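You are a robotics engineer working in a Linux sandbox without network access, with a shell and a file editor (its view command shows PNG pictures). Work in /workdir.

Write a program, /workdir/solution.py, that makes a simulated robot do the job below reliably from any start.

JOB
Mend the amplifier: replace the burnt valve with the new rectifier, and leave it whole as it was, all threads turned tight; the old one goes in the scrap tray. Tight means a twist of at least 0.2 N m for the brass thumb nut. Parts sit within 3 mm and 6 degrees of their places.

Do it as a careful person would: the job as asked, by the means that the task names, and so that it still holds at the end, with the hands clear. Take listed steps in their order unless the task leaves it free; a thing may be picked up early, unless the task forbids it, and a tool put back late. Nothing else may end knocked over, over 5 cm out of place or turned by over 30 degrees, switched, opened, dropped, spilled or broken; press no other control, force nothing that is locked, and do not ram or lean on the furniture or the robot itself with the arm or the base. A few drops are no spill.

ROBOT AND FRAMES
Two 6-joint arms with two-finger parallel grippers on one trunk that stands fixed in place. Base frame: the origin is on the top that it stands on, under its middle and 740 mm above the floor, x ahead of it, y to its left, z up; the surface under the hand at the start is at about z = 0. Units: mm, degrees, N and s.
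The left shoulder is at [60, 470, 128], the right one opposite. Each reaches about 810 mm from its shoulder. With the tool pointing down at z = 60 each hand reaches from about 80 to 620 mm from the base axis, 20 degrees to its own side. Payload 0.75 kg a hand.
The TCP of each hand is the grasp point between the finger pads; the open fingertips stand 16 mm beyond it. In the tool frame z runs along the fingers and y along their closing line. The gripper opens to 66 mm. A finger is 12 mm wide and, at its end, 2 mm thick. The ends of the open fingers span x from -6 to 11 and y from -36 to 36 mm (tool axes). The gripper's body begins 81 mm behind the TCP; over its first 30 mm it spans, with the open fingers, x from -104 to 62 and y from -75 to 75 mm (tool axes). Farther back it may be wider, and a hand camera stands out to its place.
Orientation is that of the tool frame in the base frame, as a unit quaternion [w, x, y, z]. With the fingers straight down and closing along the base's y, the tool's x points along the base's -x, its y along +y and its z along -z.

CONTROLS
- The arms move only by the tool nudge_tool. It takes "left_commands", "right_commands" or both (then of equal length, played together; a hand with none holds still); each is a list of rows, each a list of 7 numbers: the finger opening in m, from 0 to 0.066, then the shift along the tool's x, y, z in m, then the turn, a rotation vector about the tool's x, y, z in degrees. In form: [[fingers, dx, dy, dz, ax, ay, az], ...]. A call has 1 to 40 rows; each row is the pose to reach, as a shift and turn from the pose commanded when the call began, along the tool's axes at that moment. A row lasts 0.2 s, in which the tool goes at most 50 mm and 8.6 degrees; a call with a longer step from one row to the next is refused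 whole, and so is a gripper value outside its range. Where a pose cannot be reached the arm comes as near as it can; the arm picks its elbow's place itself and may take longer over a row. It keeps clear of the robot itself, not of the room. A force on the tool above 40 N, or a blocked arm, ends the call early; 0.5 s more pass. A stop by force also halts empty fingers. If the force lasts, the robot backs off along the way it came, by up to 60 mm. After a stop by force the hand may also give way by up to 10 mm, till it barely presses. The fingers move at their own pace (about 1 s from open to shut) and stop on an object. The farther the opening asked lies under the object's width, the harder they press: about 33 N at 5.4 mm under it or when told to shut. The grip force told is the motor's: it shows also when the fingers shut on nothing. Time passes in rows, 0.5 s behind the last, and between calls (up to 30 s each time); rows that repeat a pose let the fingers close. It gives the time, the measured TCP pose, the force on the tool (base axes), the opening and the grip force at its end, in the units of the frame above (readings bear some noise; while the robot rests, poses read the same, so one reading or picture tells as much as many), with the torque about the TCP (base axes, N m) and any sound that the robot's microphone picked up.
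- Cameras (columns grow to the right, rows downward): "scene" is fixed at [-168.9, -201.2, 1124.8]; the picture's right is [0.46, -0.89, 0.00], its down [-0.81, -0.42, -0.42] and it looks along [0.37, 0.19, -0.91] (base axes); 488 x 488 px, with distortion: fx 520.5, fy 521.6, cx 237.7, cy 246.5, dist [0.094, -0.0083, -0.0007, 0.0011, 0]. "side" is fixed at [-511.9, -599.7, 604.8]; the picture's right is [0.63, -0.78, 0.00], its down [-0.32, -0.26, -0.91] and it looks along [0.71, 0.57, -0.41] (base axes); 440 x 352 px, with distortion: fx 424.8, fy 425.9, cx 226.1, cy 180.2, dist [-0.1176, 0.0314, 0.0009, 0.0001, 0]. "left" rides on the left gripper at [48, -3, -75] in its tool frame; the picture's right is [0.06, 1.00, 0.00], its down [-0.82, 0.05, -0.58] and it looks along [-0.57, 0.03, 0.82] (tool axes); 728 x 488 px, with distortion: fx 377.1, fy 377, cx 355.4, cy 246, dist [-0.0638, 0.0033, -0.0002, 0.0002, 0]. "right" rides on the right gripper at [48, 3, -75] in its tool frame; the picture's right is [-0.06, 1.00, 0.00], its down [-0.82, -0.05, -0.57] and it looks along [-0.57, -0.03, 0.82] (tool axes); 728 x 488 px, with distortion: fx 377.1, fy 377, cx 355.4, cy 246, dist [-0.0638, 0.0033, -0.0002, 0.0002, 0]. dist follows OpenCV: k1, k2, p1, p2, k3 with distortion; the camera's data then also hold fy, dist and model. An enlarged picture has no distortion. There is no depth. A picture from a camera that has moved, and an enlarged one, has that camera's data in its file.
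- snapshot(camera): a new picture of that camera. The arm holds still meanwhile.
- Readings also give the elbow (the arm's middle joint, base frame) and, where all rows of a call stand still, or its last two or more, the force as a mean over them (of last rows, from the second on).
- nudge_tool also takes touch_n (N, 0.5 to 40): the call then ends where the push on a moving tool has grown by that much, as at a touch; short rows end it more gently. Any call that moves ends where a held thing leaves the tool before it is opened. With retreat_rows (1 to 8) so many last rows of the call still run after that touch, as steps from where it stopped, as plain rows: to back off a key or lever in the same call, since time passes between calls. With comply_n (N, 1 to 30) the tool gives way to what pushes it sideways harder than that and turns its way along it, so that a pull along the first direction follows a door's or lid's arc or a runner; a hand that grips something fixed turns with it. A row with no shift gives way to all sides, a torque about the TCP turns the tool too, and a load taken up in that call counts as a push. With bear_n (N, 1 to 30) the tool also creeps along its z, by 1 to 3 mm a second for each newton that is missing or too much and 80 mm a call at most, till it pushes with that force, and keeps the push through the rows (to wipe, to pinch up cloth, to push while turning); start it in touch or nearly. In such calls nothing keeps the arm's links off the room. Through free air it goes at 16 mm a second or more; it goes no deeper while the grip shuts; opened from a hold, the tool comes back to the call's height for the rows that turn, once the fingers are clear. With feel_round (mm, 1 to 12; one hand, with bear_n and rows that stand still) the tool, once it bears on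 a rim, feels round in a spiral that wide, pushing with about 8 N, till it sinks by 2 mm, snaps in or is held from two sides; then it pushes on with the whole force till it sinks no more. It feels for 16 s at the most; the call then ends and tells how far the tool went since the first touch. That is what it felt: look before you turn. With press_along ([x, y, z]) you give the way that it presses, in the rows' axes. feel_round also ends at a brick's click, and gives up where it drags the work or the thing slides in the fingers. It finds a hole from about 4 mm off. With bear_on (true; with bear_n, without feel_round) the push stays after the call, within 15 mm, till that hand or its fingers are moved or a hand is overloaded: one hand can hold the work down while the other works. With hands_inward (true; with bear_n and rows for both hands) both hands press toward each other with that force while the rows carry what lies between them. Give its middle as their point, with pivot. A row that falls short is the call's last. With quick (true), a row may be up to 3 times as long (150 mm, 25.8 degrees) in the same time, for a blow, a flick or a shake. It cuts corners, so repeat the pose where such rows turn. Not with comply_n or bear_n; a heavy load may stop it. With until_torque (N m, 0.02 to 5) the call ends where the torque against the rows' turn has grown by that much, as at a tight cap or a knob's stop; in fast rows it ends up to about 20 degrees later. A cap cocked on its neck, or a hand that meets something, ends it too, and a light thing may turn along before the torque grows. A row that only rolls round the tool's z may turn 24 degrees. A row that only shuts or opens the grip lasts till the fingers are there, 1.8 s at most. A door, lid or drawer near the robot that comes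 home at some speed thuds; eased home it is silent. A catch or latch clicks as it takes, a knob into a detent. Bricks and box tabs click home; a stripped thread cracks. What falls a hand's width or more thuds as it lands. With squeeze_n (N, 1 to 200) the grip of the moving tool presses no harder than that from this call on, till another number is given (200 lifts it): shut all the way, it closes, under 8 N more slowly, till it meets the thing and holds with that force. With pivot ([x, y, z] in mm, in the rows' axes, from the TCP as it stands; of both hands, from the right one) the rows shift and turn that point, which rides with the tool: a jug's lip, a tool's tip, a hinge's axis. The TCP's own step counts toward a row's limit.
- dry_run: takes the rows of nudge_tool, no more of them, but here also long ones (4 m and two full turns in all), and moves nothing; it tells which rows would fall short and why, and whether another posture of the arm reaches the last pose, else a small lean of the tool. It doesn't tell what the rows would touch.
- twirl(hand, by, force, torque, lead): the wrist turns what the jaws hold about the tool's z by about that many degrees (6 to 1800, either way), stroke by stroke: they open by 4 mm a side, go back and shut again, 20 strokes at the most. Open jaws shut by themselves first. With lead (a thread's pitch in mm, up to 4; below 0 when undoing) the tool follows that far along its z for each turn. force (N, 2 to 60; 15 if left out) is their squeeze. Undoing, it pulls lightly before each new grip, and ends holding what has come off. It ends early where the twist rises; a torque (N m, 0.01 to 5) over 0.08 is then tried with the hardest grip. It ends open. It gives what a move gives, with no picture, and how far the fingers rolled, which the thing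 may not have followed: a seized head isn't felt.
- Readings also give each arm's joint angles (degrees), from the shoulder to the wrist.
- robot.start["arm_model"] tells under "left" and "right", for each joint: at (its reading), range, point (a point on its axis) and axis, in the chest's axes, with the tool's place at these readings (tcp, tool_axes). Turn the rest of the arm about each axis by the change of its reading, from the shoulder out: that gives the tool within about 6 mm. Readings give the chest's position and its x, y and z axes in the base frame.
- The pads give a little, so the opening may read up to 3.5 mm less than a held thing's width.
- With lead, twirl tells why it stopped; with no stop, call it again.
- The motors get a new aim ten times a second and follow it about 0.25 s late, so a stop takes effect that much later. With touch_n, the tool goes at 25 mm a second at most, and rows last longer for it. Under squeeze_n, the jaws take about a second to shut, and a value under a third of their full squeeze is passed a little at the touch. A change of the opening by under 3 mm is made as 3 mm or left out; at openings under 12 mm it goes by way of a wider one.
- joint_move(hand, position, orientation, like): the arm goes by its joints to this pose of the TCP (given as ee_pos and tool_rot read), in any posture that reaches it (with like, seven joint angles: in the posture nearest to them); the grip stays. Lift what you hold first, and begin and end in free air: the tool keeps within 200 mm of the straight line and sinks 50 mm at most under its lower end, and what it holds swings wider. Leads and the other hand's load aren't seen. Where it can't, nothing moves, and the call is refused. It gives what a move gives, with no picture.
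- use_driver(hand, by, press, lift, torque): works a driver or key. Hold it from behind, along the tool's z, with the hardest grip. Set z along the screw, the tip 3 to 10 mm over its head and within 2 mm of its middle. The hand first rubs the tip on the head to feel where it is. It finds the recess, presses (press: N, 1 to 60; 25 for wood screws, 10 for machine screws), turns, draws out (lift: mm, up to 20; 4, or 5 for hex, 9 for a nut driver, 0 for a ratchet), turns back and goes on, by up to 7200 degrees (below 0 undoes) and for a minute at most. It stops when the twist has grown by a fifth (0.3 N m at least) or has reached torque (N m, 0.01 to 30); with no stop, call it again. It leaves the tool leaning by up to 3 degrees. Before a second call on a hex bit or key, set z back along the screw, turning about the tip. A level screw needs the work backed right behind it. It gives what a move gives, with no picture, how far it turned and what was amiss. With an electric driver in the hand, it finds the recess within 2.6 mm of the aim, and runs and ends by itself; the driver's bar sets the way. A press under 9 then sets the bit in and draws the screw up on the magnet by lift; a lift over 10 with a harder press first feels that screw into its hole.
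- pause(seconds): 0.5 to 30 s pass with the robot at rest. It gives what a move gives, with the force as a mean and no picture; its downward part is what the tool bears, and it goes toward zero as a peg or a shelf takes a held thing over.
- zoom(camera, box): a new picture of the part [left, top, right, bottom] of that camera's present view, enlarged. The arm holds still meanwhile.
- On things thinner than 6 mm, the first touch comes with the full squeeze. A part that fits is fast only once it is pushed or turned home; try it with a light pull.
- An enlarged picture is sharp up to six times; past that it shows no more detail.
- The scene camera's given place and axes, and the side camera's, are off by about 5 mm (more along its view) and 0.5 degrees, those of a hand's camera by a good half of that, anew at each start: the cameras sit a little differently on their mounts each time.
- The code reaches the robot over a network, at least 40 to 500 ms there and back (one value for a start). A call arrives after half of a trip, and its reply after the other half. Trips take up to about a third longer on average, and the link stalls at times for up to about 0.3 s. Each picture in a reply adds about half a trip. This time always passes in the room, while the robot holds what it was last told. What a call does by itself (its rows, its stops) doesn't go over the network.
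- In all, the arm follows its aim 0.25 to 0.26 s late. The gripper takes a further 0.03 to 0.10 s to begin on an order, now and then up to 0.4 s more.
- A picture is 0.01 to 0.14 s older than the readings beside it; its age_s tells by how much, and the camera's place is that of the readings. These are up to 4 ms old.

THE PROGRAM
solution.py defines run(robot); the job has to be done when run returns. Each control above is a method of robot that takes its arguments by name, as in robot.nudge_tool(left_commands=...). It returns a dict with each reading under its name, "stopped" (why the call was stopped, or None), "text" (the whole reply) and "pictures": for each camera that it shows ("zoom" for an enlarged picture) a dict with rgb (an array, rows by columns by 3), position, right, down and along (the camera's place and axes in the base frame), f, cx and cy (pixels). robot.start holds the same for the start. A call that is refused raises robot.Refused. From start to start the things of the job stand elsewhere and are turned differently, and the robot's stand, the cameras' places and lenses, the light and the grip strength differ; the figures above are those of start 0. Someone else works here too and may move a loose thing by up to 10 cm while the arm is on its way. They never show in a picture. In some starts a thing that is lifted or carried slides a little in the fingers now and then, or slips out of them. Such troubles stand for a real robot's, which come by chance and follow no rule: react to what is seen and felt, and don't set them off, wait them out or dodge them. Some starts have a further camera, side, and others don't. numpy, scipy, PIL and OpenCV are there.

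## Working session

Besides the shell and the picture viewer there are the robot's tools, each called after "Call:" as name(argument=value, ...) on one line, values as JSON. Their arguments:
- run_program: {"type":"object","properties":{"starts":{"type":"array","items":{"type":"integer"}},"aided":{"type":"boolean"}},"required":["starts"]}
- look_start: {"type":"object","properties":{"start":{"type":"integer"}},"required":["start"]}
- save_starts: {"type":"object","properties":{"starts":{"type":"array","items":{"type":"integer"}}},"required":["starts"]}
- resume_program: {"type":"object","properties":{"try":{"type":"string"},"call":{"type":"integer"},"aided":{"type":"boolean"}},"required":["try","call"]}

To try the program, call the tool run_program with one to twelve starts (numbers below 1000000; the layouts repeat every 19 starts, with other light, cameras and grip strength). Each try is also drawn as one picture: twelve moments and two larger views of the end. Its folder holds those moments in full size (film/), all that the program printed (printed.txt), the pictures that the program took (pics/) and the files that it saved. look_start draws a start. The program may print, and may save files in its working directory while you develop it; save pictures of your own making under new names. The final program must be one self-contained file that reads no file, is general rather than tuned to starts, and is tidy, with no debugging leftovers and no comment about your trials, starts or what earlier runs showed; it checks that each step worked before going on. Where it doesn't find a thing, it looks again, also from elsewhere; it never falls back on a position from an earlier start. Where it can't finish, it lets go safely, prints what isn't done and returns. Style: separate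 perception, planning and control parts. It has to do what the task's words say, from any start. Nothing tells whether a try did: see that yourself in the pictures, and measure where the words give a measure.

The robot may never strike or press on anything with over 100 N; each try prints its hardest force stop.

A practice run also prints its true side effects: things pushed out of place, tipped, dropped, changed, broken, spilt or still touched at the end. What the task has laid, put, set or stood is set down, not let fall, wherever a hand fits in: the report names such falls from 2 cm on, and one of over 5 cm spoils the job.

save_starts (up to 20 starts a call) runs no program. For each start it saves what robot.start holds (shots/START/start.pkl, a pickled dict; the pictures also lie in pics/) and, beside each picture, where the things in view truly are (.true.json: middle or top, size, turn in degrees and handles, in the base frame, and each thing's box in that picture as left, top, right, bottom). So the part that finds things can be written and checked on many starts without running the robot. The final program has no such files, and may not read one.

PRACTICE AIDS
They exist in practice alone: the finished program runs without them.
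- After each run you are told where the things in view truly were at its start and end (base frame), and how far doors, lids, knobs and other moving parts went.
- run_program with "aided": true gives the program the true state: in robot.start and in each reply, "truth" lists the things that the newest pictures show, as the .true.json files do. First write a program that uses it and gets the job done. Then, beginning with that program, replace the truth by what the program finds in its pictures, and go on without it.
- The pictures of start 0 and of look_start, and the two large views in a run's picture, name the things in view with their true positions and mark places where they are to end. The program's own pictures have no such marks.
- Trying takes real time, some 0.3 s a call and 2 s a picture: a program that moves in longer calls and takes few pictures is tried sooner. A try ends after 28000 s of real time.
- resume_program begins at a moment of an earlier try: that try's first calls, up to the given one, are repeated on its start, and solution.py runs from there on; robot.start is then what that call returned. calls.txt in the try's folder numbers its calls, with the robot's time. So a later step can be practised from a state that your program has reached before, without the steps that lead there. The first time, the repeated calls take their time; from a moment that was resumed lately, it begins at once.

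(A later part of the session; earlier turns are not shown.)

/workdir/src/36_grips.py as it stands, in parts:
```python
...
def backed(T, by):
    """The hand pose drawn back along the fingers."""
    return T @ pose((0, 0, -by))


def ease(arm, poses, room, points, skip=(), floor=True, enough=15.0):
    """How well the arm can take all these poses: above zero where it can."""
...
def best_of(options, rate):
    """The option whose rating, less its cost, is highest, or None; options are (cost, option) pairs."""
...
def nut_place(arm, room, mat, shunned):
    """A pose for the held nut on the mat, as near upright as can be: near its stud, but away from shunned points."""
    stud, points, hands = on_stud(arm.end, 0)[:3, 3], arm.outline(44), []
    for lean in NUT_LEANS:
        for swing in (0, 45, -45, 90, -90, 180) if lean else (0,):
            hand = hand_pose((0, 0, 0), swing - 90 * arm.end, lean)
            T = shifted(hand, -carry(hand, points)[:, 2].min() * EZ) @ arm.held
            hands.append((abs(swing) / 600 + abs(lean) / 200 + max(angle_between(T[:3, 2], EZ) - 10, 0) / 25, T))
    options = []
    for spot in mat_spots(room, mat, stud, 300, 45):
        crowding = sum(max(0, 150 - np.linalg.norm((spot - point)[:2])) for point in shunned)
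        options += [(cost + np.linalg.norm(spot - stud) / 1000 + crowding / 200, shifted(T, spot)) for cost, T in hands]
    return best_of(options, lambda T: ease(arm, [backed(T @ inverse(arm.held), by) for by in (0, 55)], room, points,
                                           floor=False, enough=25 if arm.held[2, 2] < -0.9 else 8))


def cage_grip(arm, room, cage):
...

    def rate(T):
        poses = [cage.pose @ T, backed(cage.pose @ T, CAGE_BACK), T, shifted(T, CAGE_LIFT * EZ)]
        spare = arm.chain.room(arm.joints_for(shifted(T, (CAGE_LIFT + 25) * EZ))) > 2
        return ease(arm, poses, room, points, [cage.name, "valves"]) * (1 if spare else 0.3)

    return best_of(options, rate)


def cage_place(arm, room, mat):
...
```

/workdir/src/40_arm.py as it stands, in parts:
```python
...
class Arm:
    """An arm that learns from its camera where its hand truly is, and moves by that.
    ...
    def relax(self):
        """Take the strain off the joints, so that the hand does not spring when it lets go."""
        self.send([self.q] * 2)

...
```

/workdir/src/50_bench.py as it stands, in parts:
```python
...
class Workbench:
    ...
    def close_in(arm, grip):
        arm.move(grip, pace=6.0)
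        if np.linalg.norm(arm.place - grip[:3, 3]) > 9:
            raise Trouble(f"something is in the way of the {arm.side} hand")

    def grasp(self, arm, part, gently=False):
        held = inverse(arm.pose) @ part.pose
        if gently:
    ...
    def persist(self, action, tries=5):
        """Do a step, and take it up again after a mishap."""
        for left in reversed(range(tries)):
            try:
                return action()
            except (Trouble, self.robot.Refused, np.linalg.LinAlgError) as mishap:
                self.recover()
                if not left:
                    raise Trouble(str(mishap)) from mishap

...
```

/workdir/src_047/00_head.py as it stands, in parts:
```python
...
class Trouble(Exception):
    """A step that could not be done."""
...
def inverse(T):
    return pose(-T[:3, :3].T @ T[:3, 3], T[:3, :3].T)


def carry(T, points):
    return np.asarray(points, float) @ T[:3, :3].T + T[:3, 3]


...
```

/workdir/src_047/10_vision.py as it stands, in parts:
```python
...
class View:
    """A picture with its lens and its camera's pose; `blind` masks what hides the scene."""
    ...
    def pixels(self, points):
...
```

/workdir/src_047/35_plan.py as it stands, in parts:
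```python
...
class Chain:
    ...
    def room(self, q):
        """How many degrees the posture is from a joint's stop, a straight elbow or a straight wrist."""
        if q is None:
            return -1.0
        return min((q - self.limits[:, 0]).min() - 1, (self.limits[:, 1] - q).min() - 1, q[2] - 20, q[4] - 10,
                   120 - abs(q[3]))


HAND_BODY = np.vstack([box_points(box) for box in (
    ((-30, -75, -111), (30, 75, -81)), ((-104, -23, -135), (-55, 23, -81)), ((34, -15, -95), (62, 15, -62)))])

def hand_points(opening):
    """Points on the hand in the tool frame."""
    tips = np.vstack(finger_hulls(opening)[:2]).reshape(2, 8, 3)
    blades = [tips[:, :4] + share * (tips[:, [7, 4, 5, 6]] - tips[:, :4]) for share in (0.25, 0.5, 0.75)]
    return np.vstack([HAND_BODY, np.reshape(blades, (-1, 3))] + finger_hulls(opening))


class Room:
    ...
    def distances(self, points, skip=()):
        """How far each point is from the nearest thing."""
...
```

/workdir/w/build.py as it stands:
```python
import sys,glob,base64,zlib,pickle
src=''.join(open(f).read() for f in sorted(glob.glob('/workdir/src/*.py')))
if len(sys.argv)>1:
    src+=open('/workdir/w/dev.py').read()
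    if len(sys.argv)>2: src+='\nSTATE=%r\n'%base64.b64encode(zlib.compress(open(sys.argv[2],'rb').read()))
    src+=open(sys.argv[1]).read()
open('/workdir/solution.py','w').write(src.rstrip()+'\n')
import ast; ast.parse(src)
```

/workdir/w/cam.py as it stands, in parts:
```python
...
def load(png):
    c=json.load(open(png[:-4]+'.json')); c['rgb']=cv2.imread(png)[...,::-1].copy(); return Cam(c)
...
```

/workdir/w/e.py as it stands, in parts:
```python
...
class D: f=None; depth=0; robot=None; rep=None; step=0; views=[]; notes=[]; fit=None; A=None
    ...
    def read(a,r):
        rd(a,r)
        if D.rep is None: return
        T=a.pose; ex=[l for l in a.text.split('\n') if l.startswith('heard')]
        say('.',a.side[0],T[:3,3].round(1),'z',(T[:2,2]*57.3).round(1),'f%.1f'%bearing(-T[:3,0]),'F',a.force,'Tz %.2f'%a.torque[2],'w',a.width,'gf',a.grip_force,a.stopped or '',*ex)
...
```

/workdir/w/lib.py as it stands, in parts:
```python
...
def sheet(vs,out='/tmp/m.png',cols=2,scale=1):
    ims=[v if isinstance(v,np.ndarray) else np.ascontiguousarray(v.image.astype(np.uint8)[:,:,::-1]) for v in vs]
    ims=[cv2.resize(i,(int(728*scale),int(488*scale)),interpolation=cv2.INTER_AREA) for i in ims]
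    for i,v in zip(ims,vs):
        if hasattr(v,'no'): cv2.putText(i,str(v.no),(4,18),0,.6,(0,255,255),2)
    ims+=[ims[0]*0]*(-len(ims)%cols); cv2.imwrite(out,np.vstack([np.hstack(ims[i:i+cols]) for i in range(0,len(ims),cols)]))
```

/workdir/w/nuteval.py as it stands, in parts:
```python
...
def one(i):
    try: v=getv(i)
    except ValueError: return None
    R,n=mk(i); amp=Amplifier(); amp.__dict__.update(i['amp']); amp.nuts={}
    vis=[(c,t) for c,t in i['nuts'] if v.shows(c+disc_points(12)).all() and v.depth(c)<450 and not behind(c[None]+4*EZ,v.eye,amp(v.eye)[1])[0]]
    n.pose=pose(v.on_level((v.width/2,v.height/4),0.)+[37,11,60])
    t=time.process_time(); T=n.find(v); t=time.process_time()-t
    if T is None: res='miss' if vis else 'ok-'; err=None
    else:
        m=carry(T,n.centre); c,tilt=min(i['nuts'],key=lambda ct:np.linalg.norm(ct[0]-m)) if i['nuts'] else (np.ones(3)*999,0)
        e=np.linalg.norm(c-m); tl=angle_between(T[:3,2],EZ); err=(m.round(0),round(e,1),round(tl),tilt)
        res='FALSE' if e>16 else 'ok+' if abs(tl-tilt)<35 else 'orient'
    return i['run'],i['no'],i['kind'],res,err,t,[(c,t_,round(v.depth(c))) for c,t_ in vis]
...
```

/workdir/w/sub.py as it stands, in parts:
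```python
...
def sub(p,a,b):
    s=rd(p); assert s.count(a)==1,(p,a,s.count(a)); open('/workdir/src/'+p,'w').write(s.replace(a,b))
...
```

```bash
cd /workdir; python3 -c "
import cv2,glob
for f in sorted(glob.glob('runs/050_start112/film/*.png'))[8:]: print(f,cv2.imread(f).shape)
"
```

```text
runs/050_start112/film/08_509s.png (400, 640, 3)
runs/050_start112/film/09_629s.png (400, 640, 3)
runs/050_start112/film/10_819s.png (400, 640, 3)
runs/050_start112/film/11_996s.png (400, 640, 3)
```

View /workdir/runs/050_start112/film.png

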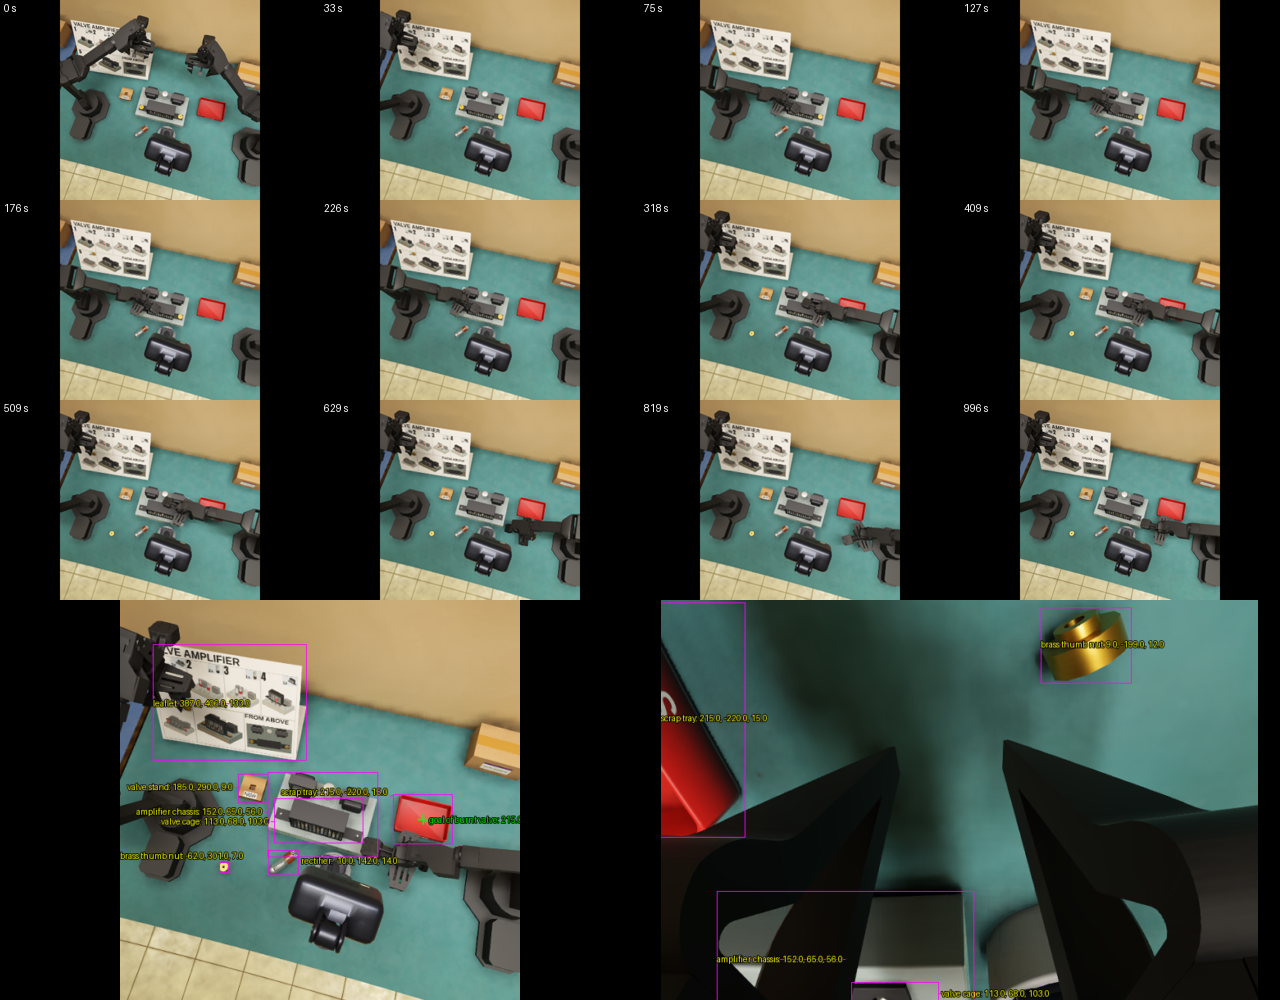

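```bash
cd /workdir; cat > /tmp/a.py <<'E'
exec(open('/workdir/w/lib.py').read())
ims=[]
for s in (0,100,101,102,103,104,105,106,107):
    st=pickle.load(open(f'shots/{s}/start.pkl','rb'))
    if 'side' not in st['pictures']: continue
    v=View(st['pictures']['side'])
    for side in ('right',):
        a=Arm(None,side,st); T=a.read_pose
        c=v.pixels(carry(T,(0,0,-80))); k=7
        im=np.ascontiguousarray(st['pictures']['side']['rgb'][:,:,::-1]); 
        im=np.ascontiguousarray(v.image.astype(np.uint8)[:,:,::-1])
        x0,y0=int(max(c[0]-52,0)),int(max(c[1]-40,0)); im=cv2.resize(im[y0:y0+70,x0:x0+104],None,fx=k,fy=k,interpolation=cv2.INTER_CUBIC)
        im=(255*(im/255.)**.6).astype(np.uint8)
        for p in v.pixels(carry(T,hand_points(66))): cv2.circle(im,(int((p[0]-x0+.5)*k),int((p[1]-y0+.5)*k)),2,(0,255,255),-1)
        ims.append(im)
sheet(ims[:4])
E
OMP_NUM_THREADS=1 python3 /tmp/a.py
```

```text
(no output)
```

View /tmp/m.png

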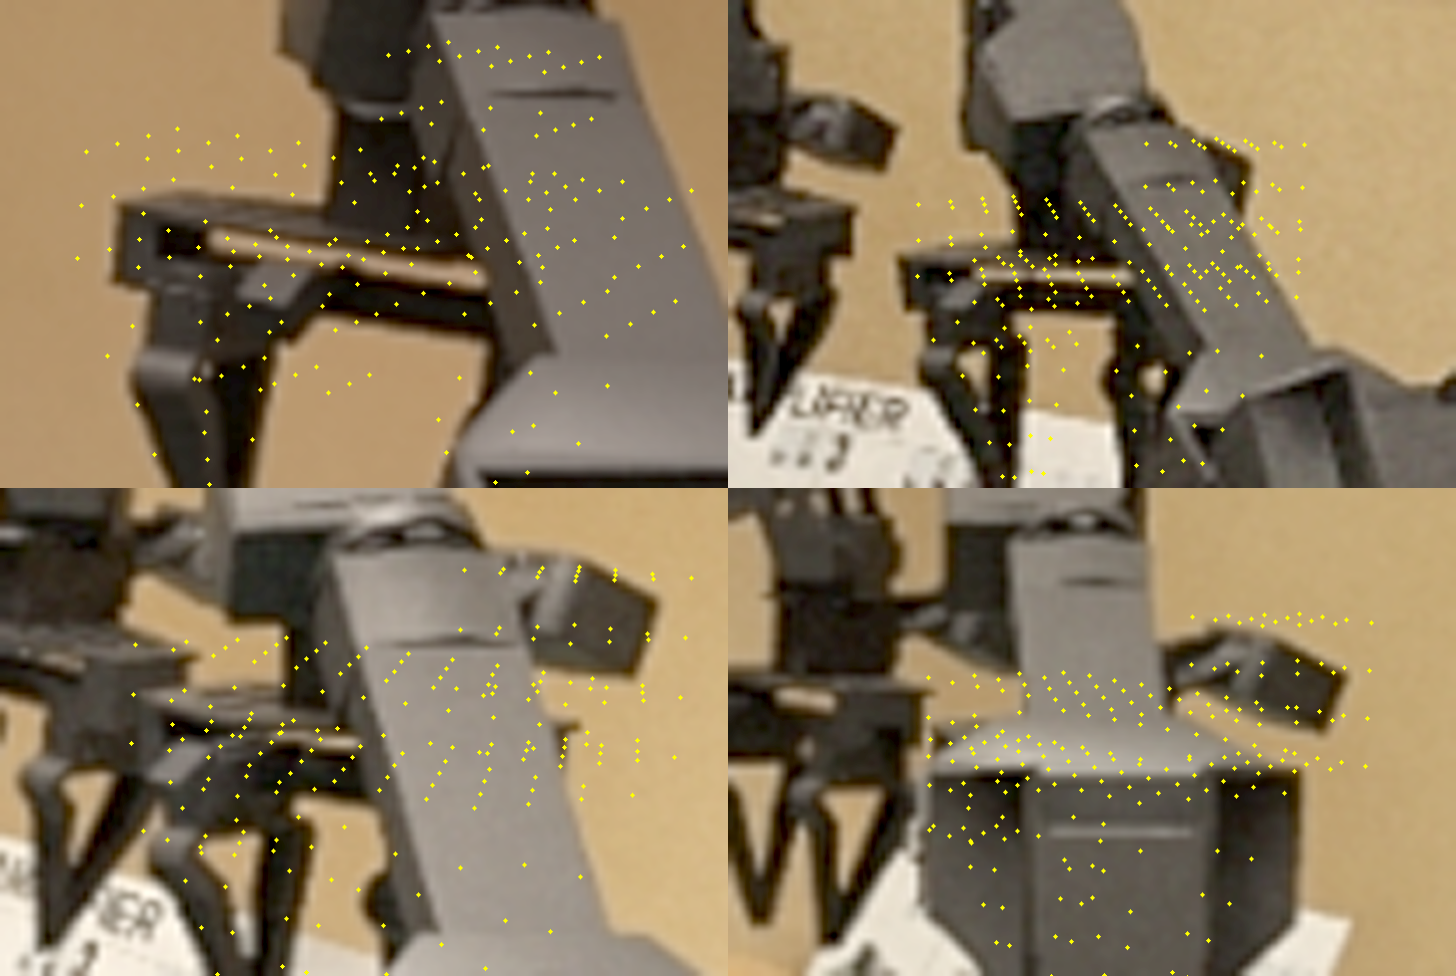

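```bash
cd /workdir; cat > /tmp/ed.py <<'E'
exec(open('/workdir/w/sub.py').read())
sub('35_plan.py','''    ((-30, -75, -111), (30, 75, -81)), ((-104, -23, -135), (-55, 23, -81)), ((34, -15, -95), (62, 15, -62)))])''',
'''    ((-30, -75, -111), (30, 75, -81)), ((-104, -23, -111), (-55, 23, -81)), ((-114, -23, -145), (-55, 23, -118)),
    ((34, -15, -95), (62, 15, -62)))])''')
sub('36_grips.py','''    return best_of(options, lambda T: ease(arm, [backed(T @ inverse(arm.held), by) for by in (0, 55)], room, points,
                                           floor=False, enough=25 if arm.held[2, 2] < -0.9 else 8))
''','''
    def rate(T):
        way = [backed(T @ inverse(arm.held), by) for by in (0, 55)]
        berth = min(room.distances(carry(hand, points)).min() for hand in way)
        return min(ease(arm, way, room, points, floor=False, enough=8), berth / 25)

    return best_of(options, rate)
''')
sub('50_bench.py','''            raise Trouble(f"something is in the way of the {arm.side} hand")
''','''            raise Trouble(f"something is in the way of the {arm.side} hand")
        if arm.force[2] > 15:
            arm.relax()
''')
sub('50_bench.py','np.linalg.LinAlgError','ValueError')
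E
python3 /tmp/ed.py; python3 w/lint.py | grep -v "unused local"; awk 'length>120' src/*; sed -n 1,200p w/fake.py | head -120
```

```text
undefined y in top 0
undefined box in top 0
undefined force in top 0
attrs never defined set()
# kinematic stand-in for the simulator: checks flow and plans, not perception
exec(open('/workdir/w/lib.py').read())
import traceback
class FRobot:
    class Refused(Exception): pass
    def __init__(s,L,seed=None):
        s.start,T,s.A,arms,s.room=layout(L); s.B=pose(s.A); s.rng=np.random.default_rng(seed or 0); s.seed=seed
        s.room.take('cage'); s.room.take('tray'); s.room.put('tray',pose((100,-280,0)),TRAY_WALLS)
        s.room.put('carton',pose((350,-460,0)),[((-60,-85,0),(60,85,80))]); s.room.put('carton2',pose((340,800,0)),[((-70,-105,0),(70,105,100))])
        s.room.put('valves',np.eye(4),[((0,y,52),(0,y,146)) for y in(-46,46)],14.9); s.room.put('sock',np.eye(4),SOCKETS)
        s.arms={a.side:a for a in arms}; s.w={'left':66.,'right':66.}; s.hold={'left':None,'right':None}
        for a in arms: a.q=a.chain.solve(a.read_pose)
        r=T['rectifier']; c=np.array(r['centre'])-s.A
        s.leaf=pose((np.array(T['leaflet']['centre'])-s.A)*[1,1,0])@spin(T['leaflet']['yaw']+90)@pose((-96,0,0),turn([0,28,0]))
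        s.P={'rectifier':lying(c,r['yaw']-90+4)@spin(s.rng.uniform(0,360)),'burnt valve':seated_valve(0),'valve cage':np.eye(4),'left thumb nut':on_stud(1,53),'right thumb nut':on_stud(-1,53),'scrap tray':pose((100,-280,0)),'stand':pose((70,230,0))}
        s.parts={p.name:p for p in(Cage(),Valve('rectifier'),Valve('burnt valve'),Nut('left thumb nut'),Nut('right thumb nut'))}
        s.cmd={}; s.n=s.pics=0; s.t=0; s.hits=[]; s.thread={'left thumb nut':True,'right thumb nut':True}; s.events=[]
    def reply(s,stopped=None):
        r={'stopped':stopped,'text':''}; s.n+=1
        for k,a in s.arms.items():
            T=a.chain.forward(a.q); x,y,z,w=Rotation.from_matrix(T[:3,:3]).as_quat(); q=np.zeros(7); q[JOINTS]=a.q
            r.update({k+'_ee_pos':T[:3,3],k+'_tool_rot':[w,x,y,z],k+'_joint angles':q,k+'_force':[0,0,0],k+'_ft_torque':[0,0,0],k+'_grip_width':s.w[k],k+'_gripper_force':0})
        return r
    def pause(s,seconds): s.t+=seconds; return s.reply()
    def snapshot(s,camera,name=None):
        s.pics+=1; s.n+=1; a=s.arms[camera]; C=a.chain.forward(a.q)@a.rated_mount; p=dict(s.start['pictures'][camera]); p.update(position=C[:3,3],right=C[:3,0],down=C[:3,1],along=C[:3,2]); return {'pictures':{name or camera:p}}
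    def zoom(s,camera,box): return s.snapshot(camera,'zoom')
    def drop(s,k):
        n,held=s.hold[k]; s.hold[k]=None; T=s.P[n]
        if 'nut' in n:
            if s.thread[n]: return
            e=1 if T[1,3]>0 else -1
            if np.linalg.norm(T[:2,3]-[0,e*112])<3 and T[2,3]<63: s.P[n]=on_stud(e,59); s.thread[n]=True
            else: s.P[n]=pose(np.r_[T[:2,3],ground(T[:3,3])])
        elif n=='valve cage': s.P[n]=shifted(level(T),(ground(T[:3,3])-50-T[2,3])*EZ)
        elif T[2,2]>.98 and np.linalg.norm(T[:2,3])<8: s.P[n]=pose((0,0,52),level(T)[:3,:3])
        elif T[2,2]>.98 and T[2,3]<5: s.P[n]=shifted(level(T),-T[2,3]*EZ)
        else: c=carry(T,47*EZ); s.P[n]=lying(c,bearing(T[:3,2]),14.5+ground(c)+4*(abs(c[0]-100)<50 and abs(c[1]+280)<70))
    def nudge_tool(s,left_commands=None,right_commands=None,until_torque=None,squeeze_n=None):
        k='left' if left_commands else 'right'; rows=np.array(left_commands or right_commands); a=s.arms[k]; T0=s.cmd.pop(k,a.chain.forward(a.q)); assert 1<=len(rows)<=40
        last=np.eye(4); s.t+=.2*len(rows)+.8
        for r in rows:
            X=step(np.r_[r[1:4]*1000,r[4:]]); d=step_of(inverse(last)@X); last=X
            if np.linalg.norm(d[:3])>50 or np.linalg.norm(d[3:])>(24 if np.linalg.norm(d[:5])<1e-6 else 8.6): raise s.Refused('step %s'%d)
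        last=np.eye(4)
        for r in rows:
            X=step(np.r_[r[1:4]*1000,r[4:]]); d=step_of(inverse(last)@X); last=X
            q=a.chain.solve(T0@X)
            if q is None or a.chain.room(q)<-4: s.hits.append((s.n,k,'limit',q)); continue
            H=a.true_pose(q); h=s.hold[k]; w=r[0]*1000
            if h:
                n=h[0]
                if 'nut' in n and d[5]>5 and abs(abs(s.P[n][1,3])-112)<1.5 and abs(s.P[n][0,3])<1.5 and s.P[n][2,3]<59.3 and not s.thread[n]: s.thread[n]=True; s.P[n]=on_stud(np.sign(s.P[n][1,3]),59)
                if 'nut' in n and s.thread[n]:
                    z=s.P[n][2,3]-d[5]/360*.95; s.P[n][2,3]=min(max(z,53),59.05)
                    if z<53 and until_torque: return s.reply('stopped: the torque grew')
                    if d[2]<-2:
                        if z>59: s.thread[n]=False
                        else: s.cmd[k]=T0@step(np.r_[rows[-1,1:4]*1000,rows[-1,4:]]); return s.reply()
                else:
                    T=H@h[1]; f=ground(T[:3,3]); low=f-50 if n=='valve cage' else (59 if 'nut' in n and abs(abs(T[1,3])-112)<4 and f else 52 if f and 'nut' not in n else f)
                    if T[2,2]>.98 and T[2,3]<low: q=a.joints_for(shifted(H,(low-T[2,3])*EZ)); H=a.true_pose(q)
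                    s.P[n]=H@h[1]
            a.q=q
            if h and w>s.parts[h[0]].width: s.drop(k)
            elif not h:
                for n,p in s.parts.items():
                    g=carry(inverse(s.P[n]),H[:3,3]); top=p.points[:,2].max()
                    if w<p.width<=s.w[k] and np.linalg.norm(g[:2])<10 and (20<g[2]<top+10 if 'nut' not in n else 10<g[2]<26): s.hold[k]=(n,inverse(H)@s.P[n]); break
            s.w[k]=s.parts[s.hold[k][0]].width if s.hold[k] else w
            pts=hand_points(s.w[k]); room=copy.copy(s.room); room.things=dict(room.things)
            for n,p in s.parts.items():
                if np.linalg.norm(carry(s.P[n],p.points.mean(0))-H[:3,3])>70 and n not in[x[0] for x in s.hold.values() if x]: room.put(n,s.P[n],p.boxes,p.radius)
            o=s.arms['left' if k=='right' else 'right']; room.put('other',o.pose,[((-104,-75,-200),(62,75,16))])
            if abs(H[0,3])<5 and abs(abs(H[1,3])-112)<4 and H[2,3]<125: room.take('valve cage')
            if clearance(a,q,room,pts)<=0:
                s.hits.append((s.n,k,[n for n in room.things if clearance(a,q,room,pts,[m for m in room.things if m!=n],False)<=0],H[:3,3].round()))
            if s.hold[k] and s.hold[k][0]!='valve cage':
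                lp=carry(s.P[s.hold[k][0]],s.parts[s.hold[k][0]].points)
                bad=[n for n in room.things if n not in('sock','amp','tray') and room.distances(lp,[m for m in room.things if m!=n]).min()<=0]
                if bad: s.hits.append((s.n,k,'load',bad,H[:3,3].round()))
            elif s.hold[k]:
                lp=carry(shifted(s.P['valve cage'],EZ),s.parts['valve cage'].points)
                bad=[n for n in room.things if n not in('sock','valves','rectifier','burnt valve') and room.distances(lp,[m for m in room.things if m!=n]).min()<=0]
                if bad: s.hits.append((s.n,k,'load',bad,H[:3,3].round()))
        s.cmd[k]=T0@X
        return s.reply()
def patch(R):
    G=globals()
    G['find_amplifier']=lambda views:R.B; G['find_leaflet']=lambda v:R.leaf; G['find_burnt_socket']=lambda v:0
    G['PLAY']=np.zeros(6)+1e-6
    Arm.calibrate_mount=lambda s,p:True
    Arm.sight=lambda s,m,v:len(seen_edges(v,m,np.eye(4))[0])>80
    def find(s,v):
        T=R.P[s.name]; pts=carry(T,s.points); amp=[((-44,-139,0),(124,139,49.5))]+CORES
        return (level(T) if 'nut' in s.name else T if s.name!='rectifier' or s.keyed else T@spin(77)).copy() if (v.shows(pts)&~behind(pts,v.eye,amp)).mean()>(.6 if s.name!='valve cage' else .3) and v.depth(pts).mean()<560 else None
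    Part.stays=lambda s,v:np.linalg.norm(carry(R.P[s.name],s.centre)-s.middle)<3.5
    for c in(Box,Cage,Nut,Valve): c.find=find
    Box.stays=lambda s,v:np.linalg.norm(s.pose[:2,3]-R.P[s.name][:2,3])<15
    Mat.add=lambda s,v:s.views.append(v)
    def bare(s,points):
        P=np.reshape(points,(-1,3)); seen=np.zeros(len(P),bool)
        for v in s.views: seen|=v.shows(P)&~behind(P,v.eye,[CHASSIS,CAGE]+CORES)
        return (seen&(R.room.distances(P)>3)&(P[:,0]+R.A[0]>-205)&(P[:,0]+R.A[0]<520)).reshape(np.shape(points)[:-1])
    Mat.bare=bare
    def check_hold(s,arm,view,closely=None): arm.held=inverse(arm.pose)@R.P[arm.load.name] if not(isinstance(arm.load,Valve) and not arm.load.keyed) else arm.held; return True
    Workbench.check_hold=check_hold
    def refit(views,model,guess,*a):
        if model is nut_model: return R.P['left thumb nut' if guess[1,3]>0 else 'right thumb nut'].copy(),Fit(0,0,1,200)
        if model is cage_model: return R.P['valve cage'].copy(),Fit(0,0,(views[0].shows(carry(R.P['valve cage'],(0,112,53))))*1.,200)
        return guess,Fit(0,0,1,200)
    G['refit']=refit; G['find_held_cage']=lambda w,c,g:R.P['valve cage'].copy() if all(v.shows(carry(R.P['valve cage'],(0,112,53))) for v in w) else None
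    def sb(v,T):
        b=bearing(carry(inverse(T)@R.P['rectifier'],(-15,0,20))); return b if abs(wrap(b-bearing(carry(inverse(T),v.eye))))<62 else None
    G['stripe_bearing']=sb
def go(L,seed=None,hook=None):
    R=FRobot(L,seed); patch(R); rep=Repair(R); out=[]
    rec=Workbench.recover
    def recover(s): e=sys.exc_info(); out.append('TROUBLE %s @%s'%(e[1],'>'.join(f.name for f in traceback.extract_tb(e[2])[2:]))); rec(s)
    rep.recover=lambda:recover(rep)
```

```bash
cd /workdir; sed -n 120,200p w/fake.py; grep -n "^class\|^def \|widths" src/30_find.py src/20_models.py | head -90
```

```text
    rep.recover=lambda:recover(rep)
    for i,(name,act) in enumerate(rep.steps()):
        t=time.process_time(); n,p,tt=R.n,R.pics,R.t
        if hook: hook(i,R,rep,out)
        try: rep.persist(act)
        except Trouble as e: out.append('FAILED '+name); break
        out.append('%d:%dc/%dp/%.0fs/%.0fcpu'%(i,R.n-n,R.pics-p,R.t-tt,time.process_time()-t))
        if i==4: out.append(str([R.P[n][:2,3].round().tolist() for n in('left thumb nut','right thumb nut','valve cage')]))
    rep.leave()
    ok=[abs(R.P['left thumb nut']-on_stud(1,53)).max()<.1,abs(R.P['right thumb nut']-on_stud(-1,53)).max()<.1,abs(R.P['valve cage']-np.eye(4)).max()<1,abs(R.P['rectifier']-seated_valve(0)).max()<1,np.linalg.norm(carry(R.P['burnt valve'],47*EZ)[:2]-R.P['scrap tray'][:2,3])<30]
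    print(L,seed,'OK' if all(ok) else np.array(ok)*1,' '.join(dict.fromkeys(out))); hs={}
    for h in R.hits: hs.setdefault(str(h[:-1]),h[-1])
    for h in list(hs.items())[:2]: print('    HIT',*h)
    sys.stdout.flush(); return R,rep
if __name__=='__main__':
    for L in map(int,sys.argv[1:]): go(L)
src/30_find.py:7:def find_amplifier(views):
src/30_find.py:20:def white_balance(view, amplifier):
src/30_find.py:29:def find_held_cage(wholes, closes, guess):
src/30_find.py:44:def share_of(view, colours, points):
src/30_find.py:49:def share_of_floor(view, middle, radius):
src/30_find.py:54:def valve_skin(view, valve, z0, z1):
src/30_find.py:61:def dome_skin(view, valve):
src/30_find.py:70:def find_burnt_socket(view):
src/30_find.py:83:def stripe_bearing(view, valve):
src/30_find.py:101:class Mat:
src/30_find.py:117:class Part:
src/30_find.py:120:    Its shape is made of boxes, rounded sideways by `radius`.  `widths` are the least and the most
src/30_find.py:125:    def __init__(self, name, model, boxes, radius=0.0, widths=None):
src/30_find.py:126:        self.name, self.model, self.boxes, self.radius, self.widths = name, model, boxes, radius, widths
src/30_find.py:141:        return self.widths[0] - slack <= width <= self.widths[1] + slack
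src/30_find.py:154:class Box(Part):
src/30_find.py:180:class Leaflet(Part):
src/30_find.py:192:class Cage(Part):
src/30_find.py:196:        super().__init__("valve cage", cage_model, [CAGE] + FLANGES, widths=(53.4, 53.4))
src/30_find.py:213:class Nut(Part):
src/30_find.py:279:class Valve(Part):
src/30_find.py:342:def lying_pose(point, axis, along):
src/30_find.py:348:def lying_valve(base, direction):
src/20_models.py:50:def seated_valve(socket):
src/20_models.py:54:def on_stud(end, z):
src/20_models.py:58:def ground(point):
src/20_models.py:64:def cage_model(eye):
src/20_models.py:72:def flange_model(eye):
src/20_models.py:81:def held_cage_model(eye):
src/20_models.py:87:def box_model(box):
src/20_models.py:92:def leaflet_model(eye):
src/20_models.py:100:def nut_model(eye):
src/20_models.py:108:def whole_nut_model(eye):
src/20_models.py:126:def base_model(eye):
src/20_models.py:135:def valve_model(eye):
src/20_models.py:148:class Amplifier:
src/20_models.py:172:def finger_model(opening):
src/20_models.py:186:def finger_hulls(opening):
```

```bash
cd /workdir; sed -i 's/s.parts\[h\[0\]\].width/s.parts[h[0]].widths[1]/; s/w<p.width<=/w<p.widths[1]<=/; s/s.parts\[s.hold\[k\]\[0\]\].width /s.parts[s.hold[k][0]].widths[1] /; s/G\[.find_leaflet.\]=lambda v:R.leaf;/Leaflet.find=lambda s,v:R.leaf;/' w/fake.py; (OMP_NUM_THREADS=1 timeout 560 python3 w/fake.py 0 1 2 3 4 5 6 7 8 > /tmp/f1 2>&1 &  OMP_NUM_THREADS=1 timeout 560 python3 w/fake.py 9 10 11 12 13 14 15 16 17 18 > /tmp/f2 2>&1; wait); cut -c1-420 /tmp/f1 /tmp/f2 | sed -E 's/[0-9]+:[0-9]+c\/[0-9]+p\/[0-9]+s\/[0-9]+cpu //g'
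```

```text
0 None [0 0 0 0 1] [[75.0, 312.0], [-75.0, -187.0], [-245.0, -185.0]] TROUBLE the rectifier is not in its socket @ FAILED put the new rectifier in
    HIT (242, 'left', 'load', ['valves']) [ -2.  11. 124.]
    HIT (242, 'left', ['valves']) [ -2.  11. 124.]
9 None [0 0 0 0 1] [[-75.0, 187.0], [-50.0, -237.0], [-265.0, -145.0]] TROUBLE found no clear way for the left arm @stand_up>lay_down>travel>needed FAILED put the new rectifier in
    HIT (236, 'left', ['valves']) [ -2.  11. 124.]
    HIT (236, 'left', 'load', ['valves']) [ -2.  11. 124.]
```

```bash
cd /workdir; pkill -f fake.py; cp -r src src_050; python3 w/build.py w/e.py; cat w/sum.py
```

```text
import sys,glob,re
for run in sorted(sum((glob.glob('/workdir/runs/'+g) for g in sys.argv[1:]),[])):
    L=open(run+'/log.txt').read().split('\n'); txt='\n'.join(L)
    w=[]; cur=None
    for l in L:
        m=re.search(r'>wrench +(\w) (\S+) (\S+)',l)
        if m: cur=m.groups()
        m=re.search(r'=wrench -> (\w+)',l)
        if m and cur[1]=='2.50': w.append(cur[0]+cur[2][1:]+('!' if m.group(1)=='True' else ''))
    seg=lambda a,b:[s.split(b)[0] for s in txt.split(a)[1:]]
    print(run.split('/')[-1],'wrench',' '.join(w),'| plug',[s.count('>touch_down') for s in seg('>plug_in','>let_go')],'cage',[s.count('>touch_down') for s in seg('>lower_cage','>let_go')],'start',[s.count('>touch_down') for s in seg('>start_nut','>let_go')],'search',txt.count('>search'),'rec',txt.count('RECOVER'),'stays',''.join(re.findall(r'=stays.*-> (\w)',txt)),'wind',txt.count('=winding'))
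```

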